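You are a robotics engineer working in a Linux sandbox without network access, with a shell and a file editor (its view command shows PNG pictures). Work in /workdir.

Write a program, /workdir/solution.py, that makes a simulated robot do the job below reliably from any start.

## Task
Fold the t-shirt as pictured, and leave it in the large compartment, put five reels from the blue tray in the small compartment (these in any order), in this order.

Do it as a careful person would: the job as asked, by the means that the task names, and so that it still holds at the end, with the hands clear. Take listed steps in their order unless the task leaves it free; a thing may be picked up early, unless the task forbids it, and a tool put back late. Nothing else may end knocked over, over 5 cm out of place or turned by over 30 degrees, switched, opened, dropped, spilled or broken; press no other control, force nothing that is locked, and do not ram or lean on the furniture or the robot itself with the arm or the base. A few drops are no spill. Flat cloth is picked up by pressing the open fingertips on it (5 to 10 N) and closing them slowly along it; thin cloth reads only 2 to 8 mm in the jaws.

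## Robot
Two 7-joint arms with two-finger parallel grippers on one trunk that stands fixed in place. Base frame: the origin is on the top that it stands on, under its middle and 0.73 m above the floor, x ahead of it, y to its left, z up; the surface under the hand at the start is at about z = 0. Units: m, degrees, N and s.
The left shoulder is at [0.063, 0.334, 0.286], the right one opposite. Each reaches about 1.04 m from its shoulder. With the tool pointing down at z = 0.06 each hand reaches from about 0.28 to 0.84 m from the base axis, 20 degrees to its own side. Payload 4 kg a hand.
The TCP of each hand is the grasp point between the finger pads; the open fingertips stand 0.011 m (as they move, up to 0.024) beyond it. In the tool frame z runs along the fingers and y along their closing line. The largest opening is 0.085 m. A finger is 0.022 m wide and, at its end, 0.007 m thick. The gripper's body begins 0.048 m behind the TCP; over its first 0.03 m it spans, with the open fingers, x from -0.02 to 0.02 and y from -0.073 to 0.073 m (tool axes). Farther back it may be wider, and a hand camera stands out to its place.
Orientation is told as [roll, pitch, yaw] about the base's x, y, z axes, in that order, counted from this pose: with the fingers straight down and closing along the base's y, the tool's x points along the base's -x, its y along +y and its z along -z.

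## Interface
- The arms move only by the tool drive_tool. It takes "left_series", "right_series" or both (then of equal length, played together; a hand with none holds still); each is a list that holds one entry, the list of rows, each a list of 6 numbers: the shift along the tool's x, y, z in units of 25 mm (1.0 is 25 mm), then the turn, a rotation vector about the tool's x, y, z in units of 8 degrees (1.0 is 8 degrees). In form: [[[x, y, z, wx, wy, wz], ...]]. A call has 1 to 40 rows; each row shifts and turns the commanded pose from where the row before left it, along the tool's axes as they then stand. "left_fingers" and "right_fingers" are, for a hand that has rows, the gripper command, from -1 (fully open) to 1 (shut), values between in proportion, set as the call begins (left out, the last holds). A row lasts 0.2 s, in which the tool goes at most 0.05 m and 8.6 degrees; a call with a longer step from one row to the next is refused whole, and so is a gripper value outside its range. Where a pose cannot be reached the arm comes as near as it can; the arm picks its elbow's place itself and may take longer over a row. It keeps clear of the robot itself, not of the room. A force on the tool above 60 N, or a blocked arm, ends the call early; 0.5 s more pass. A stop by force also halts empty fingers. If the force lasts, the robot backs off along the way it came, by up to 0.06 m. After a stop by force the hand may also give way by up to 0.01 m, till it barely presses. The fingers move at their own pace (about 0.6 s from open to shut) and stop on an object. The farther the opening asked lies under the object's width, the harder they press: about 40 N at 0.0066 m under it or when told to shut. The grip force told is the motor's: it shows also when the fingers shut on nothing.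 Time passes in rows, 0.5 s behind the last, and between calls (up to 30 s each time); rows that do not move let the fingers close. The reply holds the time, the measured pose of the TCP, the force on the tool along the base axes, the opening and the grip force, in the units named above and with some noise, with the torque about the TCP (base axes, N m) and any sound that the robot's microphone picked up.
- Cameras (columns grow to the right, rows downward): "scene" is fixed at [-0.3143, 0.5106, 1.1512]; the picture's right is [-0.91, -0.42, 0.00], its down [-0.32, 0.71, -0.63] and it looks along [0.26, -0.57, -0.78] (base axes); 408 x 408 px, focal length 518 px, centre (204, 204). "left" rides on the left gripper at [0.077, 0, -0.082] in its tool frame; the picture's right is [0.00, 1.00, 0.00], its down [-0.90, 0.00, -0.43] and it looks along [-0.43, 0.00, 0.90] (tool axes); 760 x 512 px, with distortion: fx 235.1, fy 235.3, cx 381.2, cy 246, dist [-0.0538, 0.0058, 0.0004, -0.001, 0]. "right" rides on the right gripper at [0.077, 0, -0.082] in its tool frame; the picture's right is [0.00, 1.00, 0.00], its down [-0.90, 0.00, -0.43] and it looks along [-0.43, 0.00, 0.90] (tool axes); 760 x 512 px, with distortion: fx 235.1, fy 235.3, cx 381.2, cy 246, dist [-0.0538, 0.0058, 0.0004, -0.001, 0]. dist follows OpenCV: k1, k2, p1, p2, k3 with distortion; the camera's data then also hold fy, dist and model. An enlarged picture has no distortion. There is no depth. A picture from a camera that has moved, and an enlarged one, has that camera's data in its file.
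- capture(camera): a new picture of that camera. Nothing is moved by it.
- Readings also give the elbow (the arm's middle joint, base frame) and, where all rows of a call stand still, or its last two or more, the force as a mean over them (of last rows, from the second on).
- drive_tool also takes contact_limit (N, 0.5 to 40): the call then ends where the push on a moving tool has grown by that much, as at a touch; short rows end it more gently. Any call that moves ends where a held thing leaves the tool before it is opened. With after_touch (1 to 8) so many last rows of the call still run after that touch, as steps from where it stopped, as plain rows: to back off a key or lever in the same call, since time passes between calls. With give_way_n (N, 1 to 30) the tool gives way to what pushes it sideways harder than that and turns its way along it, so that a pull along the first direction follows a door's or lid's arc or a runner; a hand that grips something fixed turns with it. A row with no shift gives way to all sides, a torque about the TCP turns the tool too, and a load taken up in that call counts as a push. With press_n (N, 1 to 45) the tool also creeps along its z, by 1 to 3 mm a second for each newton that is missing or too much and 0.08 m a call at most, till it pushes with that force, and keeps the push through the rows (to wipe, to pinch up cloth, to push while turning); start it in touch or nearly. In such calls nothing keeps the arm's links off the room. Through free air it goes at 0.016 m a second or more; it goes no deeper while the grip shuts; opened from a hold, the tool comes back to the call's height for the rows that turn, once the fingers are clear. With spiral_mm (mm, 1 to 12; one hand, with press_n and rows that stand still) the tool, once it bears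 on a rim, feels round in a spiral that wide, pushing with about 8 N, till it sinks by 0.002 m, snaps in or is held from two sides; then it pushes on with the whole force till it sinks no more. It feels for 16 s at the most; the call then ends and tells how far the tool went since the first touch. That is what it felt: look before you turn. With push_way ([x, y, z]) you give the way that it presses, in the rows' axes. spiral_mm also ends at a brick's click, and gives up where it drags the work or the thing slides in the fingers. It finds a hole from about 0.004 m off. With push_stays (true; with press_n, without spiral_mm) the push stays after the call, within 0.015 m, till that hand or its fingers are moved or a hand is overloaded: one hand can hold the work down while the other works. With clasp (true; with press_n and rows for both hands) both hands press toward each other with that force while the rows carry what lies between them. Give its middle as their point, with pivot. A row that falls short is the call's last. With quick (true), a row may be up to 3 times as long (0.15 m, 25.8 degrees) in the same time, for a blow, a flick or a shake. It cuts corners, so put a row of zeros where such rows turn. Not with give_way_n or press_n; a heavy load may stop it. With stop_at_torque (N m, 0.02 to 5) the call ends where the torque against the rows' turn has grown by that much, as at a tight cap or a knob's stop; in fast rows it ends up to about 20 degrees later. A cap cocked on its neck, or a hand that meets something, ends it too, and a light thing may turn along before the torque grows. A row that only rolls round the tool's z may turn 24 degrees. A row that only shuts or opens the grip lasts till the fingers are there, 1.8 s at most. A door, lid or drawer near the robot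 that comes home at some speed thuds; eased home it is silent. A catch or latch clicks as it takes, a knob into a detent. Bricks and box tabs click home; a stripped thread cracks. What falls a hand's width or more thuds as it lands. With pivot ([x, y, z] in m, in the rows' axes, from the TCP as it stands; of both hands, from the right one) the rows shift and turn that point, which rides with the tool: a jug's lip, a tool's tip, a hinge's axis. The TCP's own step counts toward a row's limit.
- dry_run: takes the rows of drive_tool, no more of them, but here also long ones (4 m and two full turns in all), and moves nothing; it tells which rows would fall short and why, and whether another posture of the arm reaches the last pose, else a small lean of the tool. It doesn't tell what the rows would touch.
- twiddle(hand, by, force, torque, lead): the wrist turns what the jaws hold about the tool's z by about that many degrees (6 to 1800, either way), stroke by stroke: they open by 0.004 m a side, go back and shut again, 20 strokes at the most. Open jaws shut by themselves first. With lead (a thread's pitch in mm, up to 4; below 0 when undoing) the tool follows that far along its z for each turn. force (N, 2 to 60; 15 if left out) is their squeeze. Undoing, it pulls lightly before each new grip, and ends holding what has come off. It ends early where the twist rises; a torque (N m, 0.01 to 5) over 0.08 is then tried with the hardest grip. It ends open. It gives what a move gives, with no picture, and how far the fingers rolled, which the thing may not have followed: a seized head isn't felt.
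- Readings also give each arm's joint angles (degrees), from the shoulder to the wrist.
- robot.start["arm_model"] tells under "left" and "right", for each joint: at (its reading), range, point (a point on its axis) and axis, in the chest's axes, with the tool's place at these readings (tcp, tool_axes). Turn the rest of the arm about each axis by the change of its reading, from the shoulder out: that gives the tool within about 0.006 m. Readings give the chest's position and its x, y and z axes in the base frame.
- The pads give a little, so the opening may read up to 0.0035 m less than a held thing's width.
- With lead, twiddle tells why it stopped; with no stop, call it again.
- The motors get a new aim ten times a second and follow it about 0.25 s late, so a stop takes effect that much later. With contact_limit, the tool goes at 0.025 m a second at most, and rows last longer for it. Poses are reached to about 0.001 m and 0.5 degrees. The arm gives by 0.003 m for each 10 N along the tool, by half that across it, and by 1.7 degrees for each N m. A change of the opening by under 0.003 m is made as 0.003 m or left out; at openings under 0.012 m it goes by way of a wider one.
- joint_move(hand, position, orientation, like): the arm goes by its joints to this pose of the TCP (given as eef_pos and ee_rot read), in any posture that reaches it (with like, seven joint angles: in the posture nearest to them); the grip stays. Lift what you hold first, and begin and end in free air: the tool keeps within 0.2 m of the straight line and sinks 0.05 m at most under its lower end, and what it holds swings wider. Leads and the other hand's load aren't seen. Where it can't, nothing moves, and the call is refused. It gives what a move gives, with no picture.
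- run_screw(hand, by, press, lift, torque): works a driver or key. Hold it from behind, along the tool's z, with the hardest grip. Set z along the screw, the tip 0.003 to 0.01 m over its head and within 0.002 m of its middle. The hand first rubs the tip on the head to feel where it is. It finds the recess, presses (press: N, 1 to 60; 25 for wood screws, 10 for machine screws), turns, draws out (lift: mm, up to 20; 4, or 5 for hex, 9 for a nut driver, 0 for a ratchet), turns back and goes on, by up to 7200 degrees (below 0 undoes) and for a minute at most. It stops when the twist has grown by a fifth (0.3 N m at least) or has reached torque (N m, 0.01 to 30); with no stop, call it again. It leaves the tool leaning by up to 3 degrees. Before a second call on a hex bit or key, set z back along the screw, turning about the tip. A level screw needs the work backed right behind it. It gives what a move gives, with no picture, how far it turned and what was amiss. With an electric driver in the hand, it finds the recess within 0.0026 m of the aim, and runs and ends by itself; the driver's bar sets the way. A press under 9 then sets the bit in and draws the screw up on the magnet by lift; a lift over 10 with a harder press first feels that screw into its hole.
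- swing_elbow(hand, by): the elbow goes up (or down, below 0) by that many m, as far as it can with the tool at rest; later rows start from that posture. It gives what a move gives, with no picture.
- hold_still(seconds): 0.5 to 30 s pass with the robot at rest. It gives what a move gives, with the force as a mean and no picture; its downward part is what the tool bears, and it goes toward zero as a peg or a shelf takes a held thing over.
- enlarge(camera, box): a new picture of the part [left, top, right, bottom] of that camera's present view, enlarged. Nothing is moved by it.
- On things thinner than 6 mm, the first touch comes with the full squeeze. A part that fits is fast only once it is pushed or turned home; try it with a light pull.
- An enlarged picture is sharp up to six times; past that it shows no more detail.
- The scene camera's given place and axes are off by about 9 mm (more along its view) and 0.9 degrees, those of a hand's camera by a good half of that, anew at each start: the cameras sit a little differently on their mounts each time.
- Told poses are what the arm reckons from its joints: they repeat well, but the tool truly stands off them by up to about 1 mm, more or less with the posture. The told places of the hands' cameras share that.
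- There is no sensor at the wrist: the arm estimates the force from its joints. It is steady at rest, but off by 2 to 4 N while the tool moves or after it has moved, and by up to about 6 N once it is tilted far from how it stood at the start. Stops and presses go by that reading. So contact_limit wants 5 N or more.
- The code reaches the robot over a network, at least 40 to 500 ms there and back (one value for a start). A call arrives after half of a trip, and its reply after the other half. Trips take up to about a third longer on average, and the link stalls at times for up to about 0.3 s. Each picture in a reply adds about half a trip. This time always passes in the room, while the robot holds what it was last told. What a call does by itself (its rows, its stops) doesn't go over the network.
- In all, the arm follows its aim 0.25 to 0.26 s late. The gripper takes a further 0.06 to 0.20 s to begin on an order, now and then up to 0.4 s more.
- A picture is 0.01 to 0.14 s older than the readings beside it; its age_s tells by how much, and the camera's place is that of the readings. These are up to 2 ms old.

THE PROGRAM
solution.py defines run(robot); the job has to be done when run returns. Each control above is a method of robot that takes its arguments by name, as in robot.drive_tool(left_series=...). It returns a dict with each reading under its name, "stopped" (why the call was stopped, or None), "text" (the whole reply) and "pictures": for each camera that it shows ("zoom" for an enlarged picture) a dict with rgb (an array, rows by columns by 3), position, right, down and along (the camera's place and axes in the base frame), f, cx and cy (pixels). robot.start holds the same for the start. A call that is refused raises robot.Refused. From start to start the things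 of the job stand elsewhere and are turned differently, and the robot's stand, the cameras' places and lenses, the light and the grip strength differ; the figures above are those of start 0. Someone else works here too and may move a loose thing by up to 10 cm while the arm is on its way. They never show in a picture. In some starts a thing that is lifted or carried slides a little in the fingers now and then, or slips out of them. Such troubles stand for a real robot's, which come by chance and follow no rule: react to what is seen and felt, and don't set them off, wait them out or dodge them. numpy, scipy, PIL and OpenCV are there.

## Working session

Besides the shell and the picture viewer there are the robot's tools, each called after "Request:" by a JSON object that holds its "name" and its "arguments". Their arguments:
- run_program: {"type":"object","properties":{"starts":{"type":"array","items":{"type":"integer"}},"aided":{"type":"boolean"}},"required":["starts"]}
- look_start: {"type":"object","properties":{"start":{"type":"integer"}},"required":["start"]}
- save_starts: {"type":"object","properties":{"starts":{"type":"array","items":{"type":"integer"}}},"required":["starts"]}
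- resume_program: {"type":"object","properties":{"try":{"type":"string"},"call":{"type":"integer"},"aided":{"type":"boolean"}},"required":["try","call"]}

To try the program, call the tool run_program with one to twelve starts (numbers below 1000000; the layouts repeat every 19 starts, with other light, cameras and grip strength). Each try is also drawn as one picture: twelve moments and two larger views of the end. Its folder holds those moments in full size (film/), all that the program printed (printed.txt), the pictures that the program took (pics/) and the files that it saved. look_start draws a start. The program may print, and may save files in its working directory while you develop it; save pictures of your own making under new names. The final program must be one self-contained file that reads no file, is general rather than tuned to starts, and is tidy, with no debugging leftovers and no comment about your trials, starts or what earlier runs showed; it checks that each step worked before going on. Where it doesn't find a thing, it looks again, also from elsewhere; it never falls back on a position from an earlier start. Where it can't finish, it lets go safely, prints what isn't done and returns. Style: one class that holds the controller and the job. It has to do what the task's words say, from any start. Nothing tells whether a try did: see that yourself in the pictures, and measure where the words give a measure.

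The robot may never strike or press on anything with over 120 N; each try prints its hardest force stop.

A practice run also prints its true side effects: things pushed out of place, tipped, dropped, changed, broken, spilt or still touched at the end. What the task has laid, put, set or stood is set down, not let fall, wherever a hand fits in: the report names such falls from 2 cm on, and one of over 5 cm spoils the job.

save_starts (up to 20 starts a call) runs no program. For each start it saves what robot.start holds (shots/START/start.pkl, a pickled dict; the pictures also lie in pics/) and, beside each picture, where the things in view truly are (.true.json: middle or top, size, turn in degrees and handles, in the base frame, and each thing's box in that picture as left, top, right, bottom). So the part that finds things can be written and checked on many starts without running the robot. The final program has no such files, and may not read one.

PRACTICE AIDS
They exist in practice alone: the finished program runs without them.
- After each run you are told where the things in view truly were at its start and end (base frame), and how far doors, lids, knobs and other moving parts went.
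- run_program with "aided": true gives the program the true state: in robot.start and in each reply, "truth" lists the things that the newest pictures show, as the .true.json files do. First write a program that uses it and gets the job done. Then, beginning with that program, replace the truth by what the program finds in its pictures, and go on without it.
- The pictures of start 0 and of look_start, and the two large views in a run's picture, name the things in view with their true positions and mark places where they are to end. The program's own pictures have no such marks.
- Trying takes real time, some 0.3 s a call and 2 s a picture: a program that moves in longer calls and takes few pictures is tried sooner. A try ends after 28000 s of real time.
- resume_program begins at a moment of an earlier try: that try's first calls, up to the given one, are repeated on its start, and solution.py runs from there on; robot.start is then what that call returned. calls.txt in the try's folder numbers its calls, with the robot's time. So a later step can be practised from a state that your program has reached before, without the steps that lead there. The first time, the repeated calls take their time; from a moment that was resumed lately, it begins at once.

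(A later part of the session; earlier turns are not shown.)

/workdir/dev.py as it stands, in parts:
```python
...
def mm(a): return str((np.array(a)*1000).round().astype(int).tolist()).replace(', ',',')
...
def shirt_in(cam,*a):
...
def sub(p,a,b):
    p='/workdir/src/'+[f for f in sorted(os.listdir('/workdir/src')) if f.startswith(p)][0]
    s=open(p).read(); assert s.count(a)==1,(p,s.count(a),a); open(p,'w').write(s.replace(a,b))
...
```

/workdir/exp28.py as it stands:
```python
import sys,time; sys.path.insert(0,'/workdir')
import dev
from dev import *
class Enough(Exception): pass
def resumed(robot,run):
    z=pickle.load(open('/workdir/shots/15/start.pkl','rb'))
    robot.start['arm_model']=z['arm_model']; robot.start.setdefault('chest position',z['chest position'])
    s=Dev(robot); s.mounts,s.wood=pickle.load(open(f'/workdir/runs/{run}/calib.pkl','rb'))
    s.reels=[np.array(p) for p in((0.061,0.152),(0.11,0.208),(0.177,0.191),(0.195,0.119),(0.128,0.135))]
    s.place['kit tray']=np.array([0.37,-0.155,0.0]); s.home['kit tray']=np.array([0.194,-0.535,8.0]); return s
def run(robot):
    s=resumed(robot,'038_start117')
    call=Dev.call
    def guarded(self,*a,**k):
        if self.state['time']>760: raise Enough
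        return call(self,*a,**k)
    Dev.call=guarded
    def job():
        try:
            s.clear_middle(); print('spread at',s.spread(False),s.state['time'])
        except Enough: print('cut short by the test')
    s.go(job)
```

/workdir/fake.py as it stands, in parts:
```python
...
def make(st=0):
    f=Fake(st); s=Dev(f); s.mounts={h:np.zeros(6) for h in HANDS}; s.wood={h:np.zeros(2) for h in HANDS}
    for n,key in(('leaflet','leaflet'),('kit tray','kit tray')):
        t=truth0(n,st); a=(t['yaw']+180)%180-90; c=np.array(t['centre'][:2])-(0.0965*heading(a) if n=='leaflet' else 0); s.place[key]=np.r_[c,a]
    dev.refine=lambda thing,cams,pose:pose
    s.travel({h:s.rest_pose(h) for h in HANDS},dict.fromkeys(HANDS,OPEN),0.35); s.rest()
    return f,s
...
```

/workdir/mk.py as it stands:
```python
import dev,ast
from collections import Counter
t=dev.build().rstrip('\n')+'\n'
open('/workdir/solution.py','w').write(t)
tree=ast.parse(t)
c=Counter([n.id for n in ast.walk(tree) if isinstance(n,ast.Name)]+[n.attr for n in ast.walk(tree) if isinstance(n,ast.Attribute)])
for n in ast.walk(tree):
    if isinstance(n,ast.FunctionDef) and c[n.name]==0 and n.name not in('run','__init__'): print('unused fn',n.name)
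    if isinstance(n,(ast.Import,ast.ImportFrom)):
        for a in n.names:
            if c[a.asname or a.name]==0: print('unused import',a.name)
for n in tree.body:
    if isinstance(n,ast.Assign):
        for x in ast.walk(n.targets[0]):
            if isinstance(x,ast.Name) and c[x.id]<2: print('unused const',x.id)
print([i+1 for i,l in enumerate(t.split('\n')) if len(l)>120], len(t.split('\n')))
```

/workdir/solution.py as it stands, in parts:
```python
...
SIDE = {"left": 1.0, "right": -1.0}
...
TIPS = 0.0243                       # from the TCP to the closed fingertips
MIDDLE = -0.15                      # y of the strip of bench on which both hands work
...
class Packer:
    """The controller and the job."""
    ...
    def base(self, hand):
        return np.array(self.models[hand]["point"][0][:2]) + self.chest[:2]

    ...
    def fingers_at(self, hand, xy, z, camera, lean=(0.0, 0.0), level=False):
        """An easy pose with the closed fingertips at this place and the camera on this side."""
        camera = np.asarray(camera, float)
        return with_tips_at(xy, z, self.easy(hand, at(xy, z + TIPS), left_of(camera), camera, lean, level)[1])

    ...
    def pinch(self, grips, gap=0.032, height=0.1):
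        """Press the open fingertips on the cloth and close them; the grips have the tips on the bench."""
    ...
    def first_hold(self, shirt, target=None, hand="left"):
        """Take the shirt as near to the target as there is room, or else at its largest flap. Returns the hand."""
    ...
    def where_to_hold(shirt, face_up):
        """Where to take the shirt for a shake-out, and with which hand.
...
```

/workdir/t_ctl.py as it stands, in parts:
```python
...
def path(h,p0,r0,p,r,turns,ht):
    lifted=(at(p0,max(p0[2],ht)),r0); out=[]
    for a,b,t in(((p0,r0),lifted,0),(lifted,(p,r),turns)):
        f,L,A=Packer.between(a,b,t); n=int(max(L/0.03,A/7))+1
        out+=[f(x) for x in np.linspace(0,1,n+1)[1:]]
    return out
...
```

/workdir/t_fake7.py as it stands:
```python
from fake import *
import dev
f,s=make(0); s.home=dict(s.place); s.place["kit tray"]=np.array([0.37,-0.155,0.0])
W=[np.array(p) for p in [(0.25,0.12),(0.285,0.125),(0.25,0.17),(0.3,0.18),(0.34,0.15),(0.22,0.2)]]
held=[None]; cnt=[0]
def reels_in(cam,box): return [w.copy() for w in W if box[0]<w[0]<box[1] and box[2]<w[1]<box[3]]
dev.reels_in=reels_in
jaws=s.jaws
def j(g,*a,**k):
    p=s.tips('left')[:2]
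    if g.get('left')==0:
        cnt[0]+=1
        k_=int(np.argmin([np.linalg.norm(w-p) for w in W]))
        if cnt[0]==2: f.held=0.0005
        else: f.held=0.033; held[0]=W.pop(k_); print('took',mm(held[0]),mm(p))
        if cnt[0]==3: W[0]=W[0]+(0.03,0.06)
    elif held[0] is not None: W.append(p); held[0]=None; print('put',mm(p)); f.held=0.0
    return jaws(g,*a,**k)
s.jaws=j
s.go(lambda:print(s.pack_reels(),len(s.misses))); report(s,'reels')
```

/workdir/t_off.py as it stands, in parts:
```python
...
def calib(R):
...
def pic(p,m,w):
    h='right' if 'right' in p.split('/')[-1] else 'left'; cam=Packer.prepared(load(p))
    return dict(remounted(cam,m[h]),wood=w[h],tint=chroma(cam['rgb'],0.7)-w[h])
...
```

View /workdir/w/m.png

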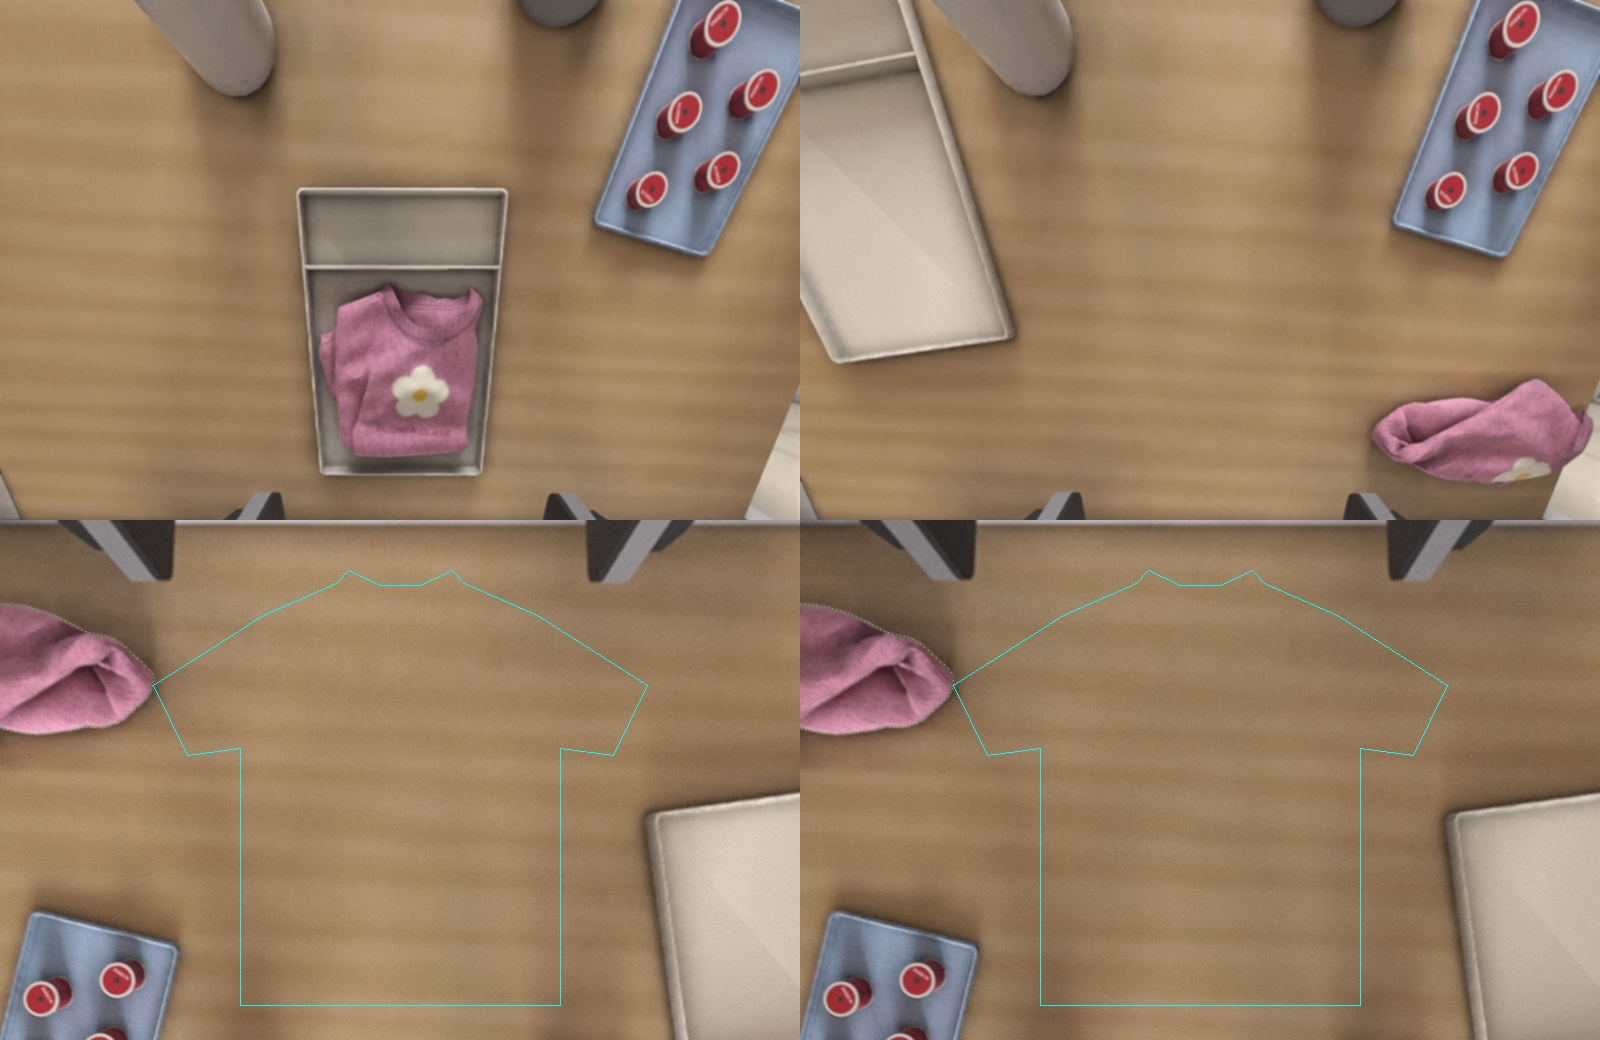

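```bash
cd /workdir && python - <<'E'
from dev import sub
sub('70','''        for post, room in [(reel, 0.07) for reel in self.reels] + [((0, 0), 0.13), (self.base("right"), 0.13)]:
            worth -= np.linalg.norm(points - post, axis=1) < room
        worth -= points[:, 0] > 0.565
''','''        for post, room in [(reel, 0.07) for reel in self.reels] + [((0, 0), 0.13), (self.base("right"), 0.13)]:
            worth -= np.linalg.norm(points - post, axis=1) < room
        for miss in self.empty_pinches:
            worth -= 0.3 * (np.linalg.norm(points - miss, axis=1) < 0.05)
        worth -= points[:, 0] > 0.565
        worth -= 4 * np.maximum(np.abs(points[:, 1] - MIDDLE) - 0.4, 0)     # seen aslant, a heap hides bare bench
''')
sub('70','''        self.pinch({hand: self.fingers_at(hand, (min(x, 0.565), y), 0.0, (0, -SIDE[hand]), level=True)}, 0.04, 0.18)
        return hand
''','''        self.empty_pinches.append((x, y))
        self.pinch({hand: self.fingers_at(hand, (min(x, 0.565), y), 0.0, (0, -SIDE[hand]), level=True)}, 0.04, 0.18)
        self.empty_pinches.clear()
        return hand
''')
sub('50','''        self.reels, self.misses = [], []    # where the reels were first seen, and the grips that failed on them
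''','''        self.reels, self.misses = [], []    # where the reels were first seen, and the grips that failed on them
        self.empty_pinches = []             # where the shirt has just been reached for in vain
''')
E
cat > t_take2.py <<'E'
from fake import *
import t_off,re,runpy
ref=dev.refine
f,s=make(0); dev.refine=ref
OLD=runpy.run_path('/workdir/old/solution_038.py')['Packer']
def aim(cls,shirt,*a):
    got=[]
    s.pinch=lambda g,*a:got.append(g); s.rest=lambda *a:None
    cls.first_hold(s,shirt,*a); (p,r),=got[0].values(); return (p+TIPS*r[:,2])[:2]
R='/workdir/runs/038_start117'; m,w=t_off.calib(R)
s.place['kit tray']=np.array([0.194,-0.535,8.0])
sh=shirt_in(t_off.pic('/workdir/runs/040_start117/pics/255_zoom.png',m,w))
print('old',mm(aim(OLD,sh)),'new',mm(aim(Packer,sh)))
s.empty_pinches=[tuple(aim(Packer,sh))]; print('after a miss',mm(aim(Packer,sh)))
for st in (114,122):
    R=f'/workdir/runs/038_start{st}'; m,w=t_off.calib(R)
    for p in sorted(glob.glob(R+'/pics/*zoom.png'))[:-5]:
        if int(os.path.basename(p)[:3])>0:
            try: sh=shirt_in(t_off.pic(p,m,w))
            except Exception as e: print(e); continue
            if sh is None: continue
            a=Packer.where_to_hold(sh,False); o,n=aim(OLD,sh,*a),aim(Packer,sh,*a)
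            print(st,os.path.basename(p)[:3],f'{sh.area:.3f}',mm(o),'same' if np.allclose(o,n) else mm(n))
E
timeout 100 python t_take2.py; python mk.py; cp solution.py old/solution_041.py; sed -i 's/>760/>700/' exp28.py; cp exp28.py solution.py
```

```text
old [504,420] new [487,112]
after a miss [457,152]
114 057 0.029 [242,-250] same
114 066 0.051 [490,-33] same
114 082 0.046 [528,-516] same
114 094 0.077 [386,52] same
114 104 0.066 [363,-332] same
114 116 0.094 [321,-60] same
114 128 0.112 [264,20] same
114 141 0.142 [178,-6] same
114 150 0.054 [436,-118] same
114 162 0.070 [384,-223] same
114 170 0.057 [490,-21] same
114 181 0.082 [342,-22] same
114 193 0.097 [268,-26] same
114 205 0.144 [176,2] same
122 056 0.031 [134,-68] same
122 066 0.045 [543,374] [531,250]
122 081 0.086 [341,-280] same
122 096 0.123 [175,2] same
122 104 0.054 [423,72] same
122 118 0.076 [364,-261] same
122 130 0.091 [343,-319] same
122 139 0.054 [455,167] same
122 152 0.088 [307,-18] same
122 163 0.104 [276,-289] same
122 176 0.139 [173,-1] same
122 185 0.053 [421,-296] same
122 195 0.058 [368,-205] same
122 203 0.067 [429,80] same
122 215 0.078 [362,-21] same
122 226 0.095 [271,-8] same
122 238 0.142 [179,-1] same
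122 259 0.107 [181,-15] same
[] 1655
```

Request:
{"name": "resume_program", "arguments": {"try": "038_start117", "call": 186, "aided": true}}

```text
start 117: the program ran to its end; ended at 696 s after 94 calls; force stops 0; side effects: none; picture: runs/041_start117/film.png
truly, at the start (base frame, m): pink t-shirt middle [0.186, -0.169, 0.032], its own corners (two of the hem, then the upper outer ends) [[0.265, -0.165, 0.001], [0.193, -0.174, 0.001], [0.137, -0.071, 0.001], [0.241, -0.246, 0.001]], the middle of its top edge [0.102, -0.147, 0.005], 20% lying open; reel middle [0.061, 0.152, 0.015], turned 136.0 degrees; small compartment top [0.058, -0.555, 0.004], turned -82.0 degrees; reel middle [0.11, 0.208, 0.015], turned 161.0 degrees; reel middle [0.177, 0.191, 0.015], turned -149.0 degrees; reel middle [0.195, 0.119, 0.015], turned -124.0 degrees; reel middle [0.128, 0.135, 0.015], turned -174.0 degrees; folding leaflet middle [0.525, -0.19, 0.133], turned -88.0 degrees; kit tray middle [0.194, -0.535, 0.011], turned -82.0 degrees
truly, at the end (base frame, m): large compartment top [0.233, -0.529, 0.004], turned -82.0 degrees; pink t-shirt middle [0.388, -0.141, 0.005], its own corners (two of the hem, then the upper outer ends) [[0.169, -0.305, 0.006], [0.166, -0.002, 0.002], [0.488, 0.003, 0.005], [0.47, -0.318, 0.001]], the middle of its top edge [0.583, -0.141, 0.002], 91% lying open; reel middle [0.061, 0.152, 0.015], turned 136.0 degrees; small compartment top [0.058, -0.553, 0.004], turned -82.0 degrees; reel middle [0.11, 0.208, 0.015], turned 161.0 degrees; reel middle [0.177, 0.191, 0.015], turned -149.0 degrees; reel middle [0.195, 0.119, 0.015], turned -124.0 degrees; reel middle [0.128, 0.135, 0.015], turned -174.0 degrees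; kit tray middle [0.194, -0.535, 0.011], turned -82.0 degrees
spread at [ 0.16306445 -0.14174051  0.32989506] 695.2
```

```bash
cd /workdir && python mk.py && cmp solution.py old/solution_041.py && diff old/solution_038.py solution.py; python - <<'E'
import runpy,re
m=runpy.run_path('/workdir/solution.py'); print(m['run'])
s=open('/workdir/solution.py').read()
print(re.findall(r'open\(|pickle|truth|dev\b|/workdir',s), re.findall(r'^class \w+',s,re.M))
E
python t_fake2.py 2>&1 | grep -i "error\|measures\|^shake\|^spread\|^sides\|^faceup" | cut -c1-140; python t_fake7.py | sed -n 11p; python mk.py; cmp solution.py old/solution_041.py && echo final
python - <<'E'
import cv2,numpy as np,glob
ims=[]
for st in (114,115,116,118,119,120,121,122,123,124):
    im=cv2.imread(f'/workdir/runs/038_start{st}/film.png'); h=im.shape[0]
    t=cv2.resize(im[600:],(896,280)); cv2.putText(t,str(st),(5,25),0,0.8,(0,255,255),2); ims.append(t)
cv2.imwrite('/workdir/w/m.png',np.vstack([np.hstack(ims[i:i+2]) for i in range(0,10,2)]))
E
```

```text
[] 1655
26a27
> DIVIDER = -0.098                    # and the wall between them
571a573
>         self.empty_pinches = []             # where the shirt has just been reached for in vain
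878a881,884
>     def sight(self, thing, hand):
>         """Whether the hand's camera, where it is, finds the thing at its noted place or elsewhere."""
>         return self.confirm(thing, hand) or self.spot(thing, [self.picture(hand)])
> 
1081c1087,1089
<         worth -= np.abs((np.abs(own(self.place["kit tray"], points)) - TRAY[:2]).max(1)) < 0.035
---
>         in_tray = own(self.place["kit tray"], points)
>         worth -= np.abs((np.abs(in_tray) - TRAY[:2]).max(1)) < 0.035
>         worth -= np.all(np.abs(in_tray - (DIVIDER, 0.0)) < (0.055, TRAY[1]), axis=1)
1083a1092,1093
>         for miss in self.empty_pinches:
>             worth -= 0.3 * (np.linalg.norm(points - miss, axis=1) < 0.05)
1084a1095
>         worth -= 4 * np.maximum(np.abs(points[:, 1] - MIDDLE) - 0.4, 0)     # seen aslant, a heap hides bare bench
1088a1100
>         self.empty_pinches.append((x, y))
1089a1102
>         self.empty_pinches.clear()
1407,1410c1420,1422
<         if self.confirm(KIT_TRAY, "left") or self.spot(KIT_TRAY, [self.picture("left")]):
<             if packet.outside[1] > 0.005 and self.in_large(packet):
<                 self.square_up(packet)
<                 packet = self.measure_packet(self.large()[2], 0.02)
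---
>         if self.sight(KIT_TRAY, "left") and packet.outside[1] > 0.005 and self.in_large(packet):
>             self.square_up(packet)
>             packet = self.measure_packet(self.large()[2], 0.02)
1427,1437c1439,1450
<         shirt = self.see_shirt()
<         if np.any(np.all(np.abs(own(self.place["kit tray"], shirt.border)) < np.add(TRAY[:2], 0.02), axis=1)):
<             for _ in range(4):
<                 try:
<                     hand = self.first_hold(shirt, outermost(shirt, 150))
<                     self.draw_out(hand)
<                     self.lay_down([hand])
<                     break
<                 except Failed as trouble:
<                     self.recover(trouble)
<                     shirt = self.see_shirt()
---
>         for _ in range(4):
>             shirt = self.see_shirt()
>             self.sight(KIT_TRAY, "left")
>             if (np.abs(own(self.place["kit tray"], shirt.border)) - TRAY[:2]).max(axis=1).min() > 0.02:
>                 break
>             try:
>                 hand = self.first_hold(shirt, (shirt.middle + outermost(shirt, 150)) / 2)
>                 self.draw_out(hand)
>                 self.lay_down([hand])
>                 break
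>             except Failed as trouble:
>                 self.recover(trouble)
1526c1539
<             if self.confirm(KIT_TRAY, "left") or self.spot(KIT_TRAY, [self.picture("left")]):
---
>             if self.sight(KIT_TRAY, "left"):
<function run at 0x7f61f0107380>
[] ['class Failed', 'class Packer']
shake 54s
shake1
ValueError: cannot convert float NaN to integer
  >> pinch @2 7s {left:([nan,nan,0.011],<( |   File "built", line 643, in way_round | ValueError: cannot convert float NaN to integer
sides 66s
The folded shirt measures 180 x 215 mm; -1 mm stick out at its sides, and 0 mm of the hem show.
spread 10s
faceup
5 1
[] 1655
final
```

View /workdir/w/m.png

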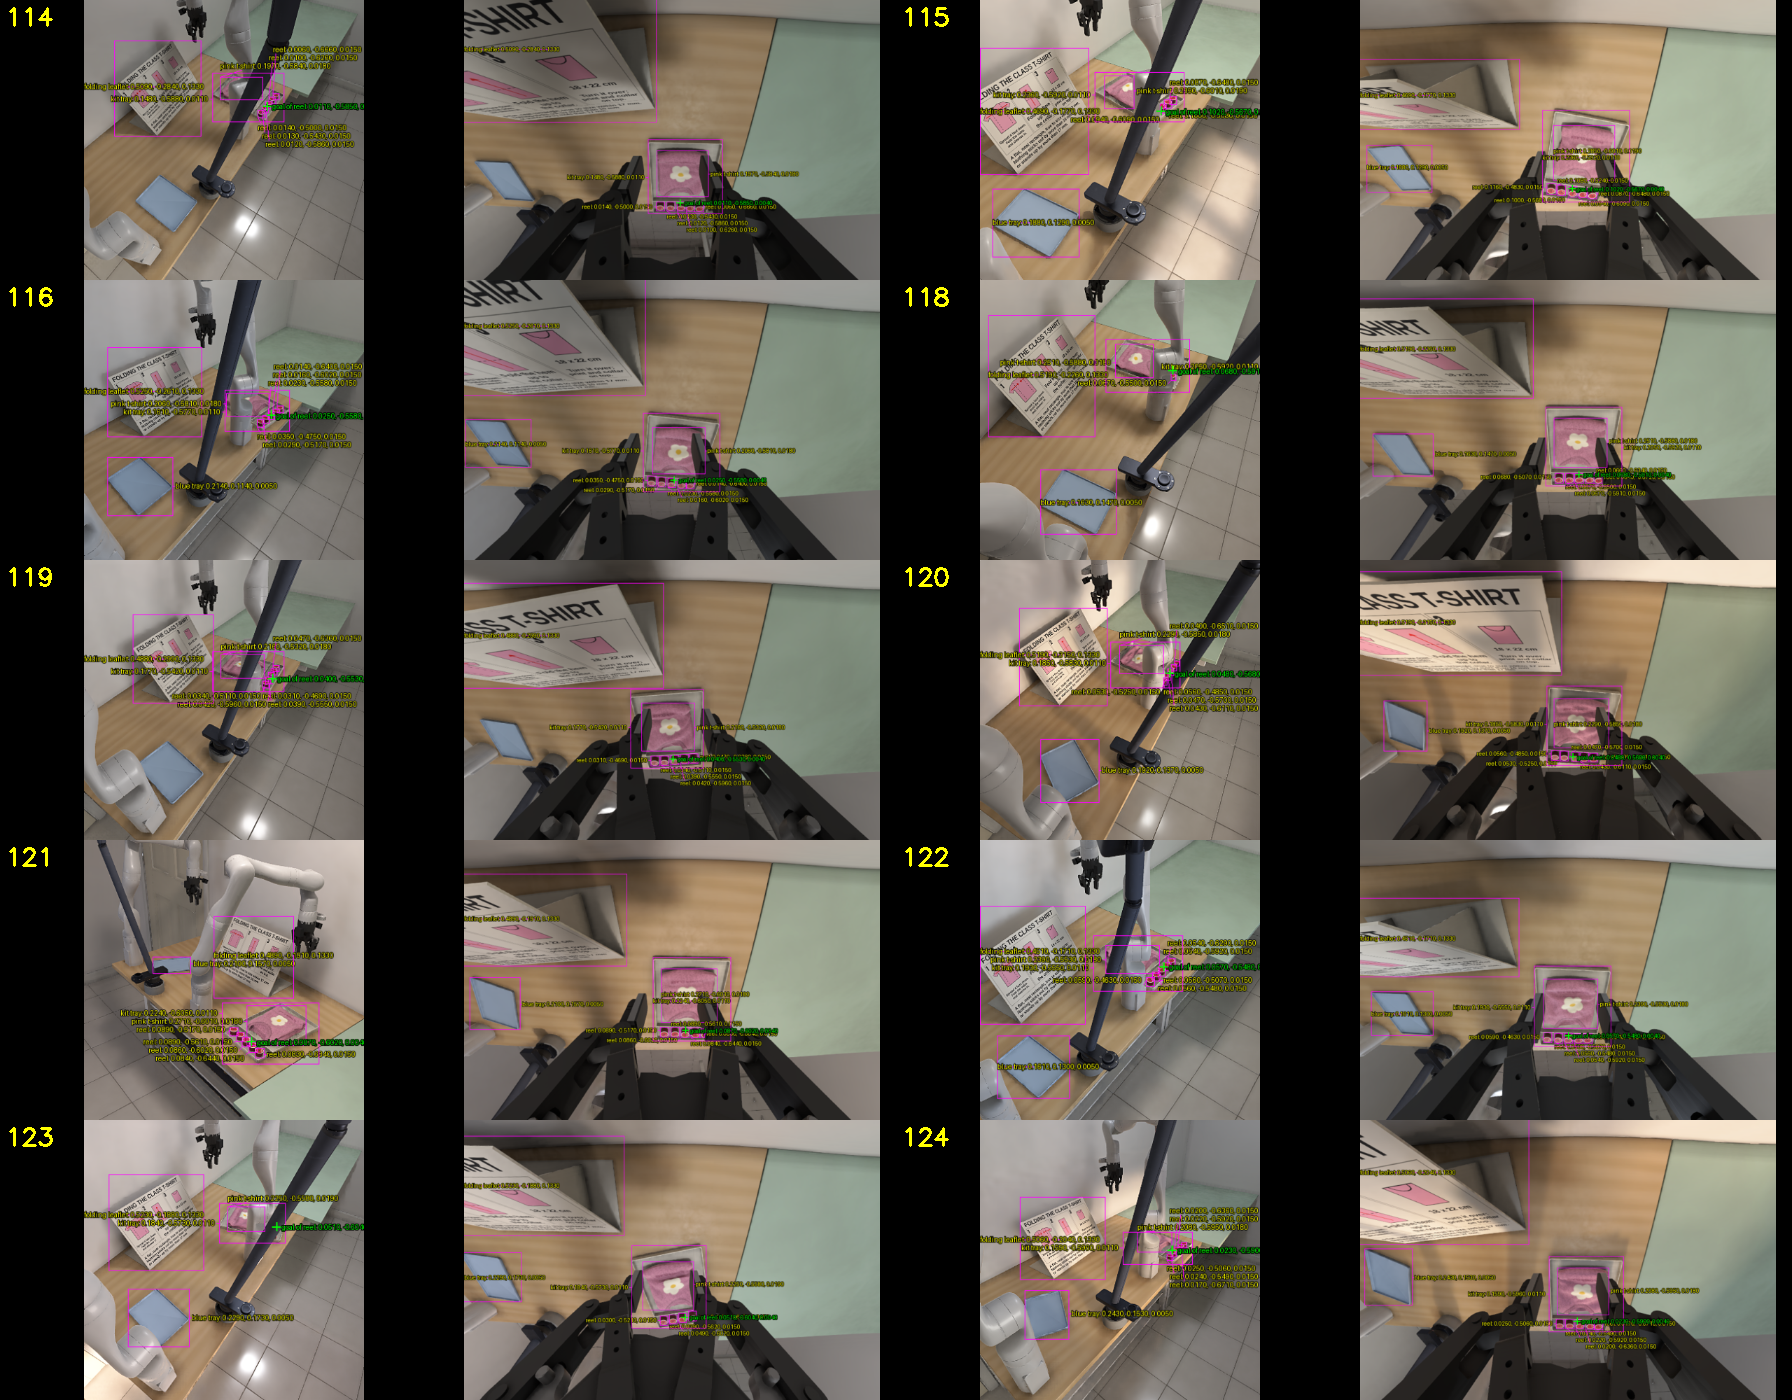

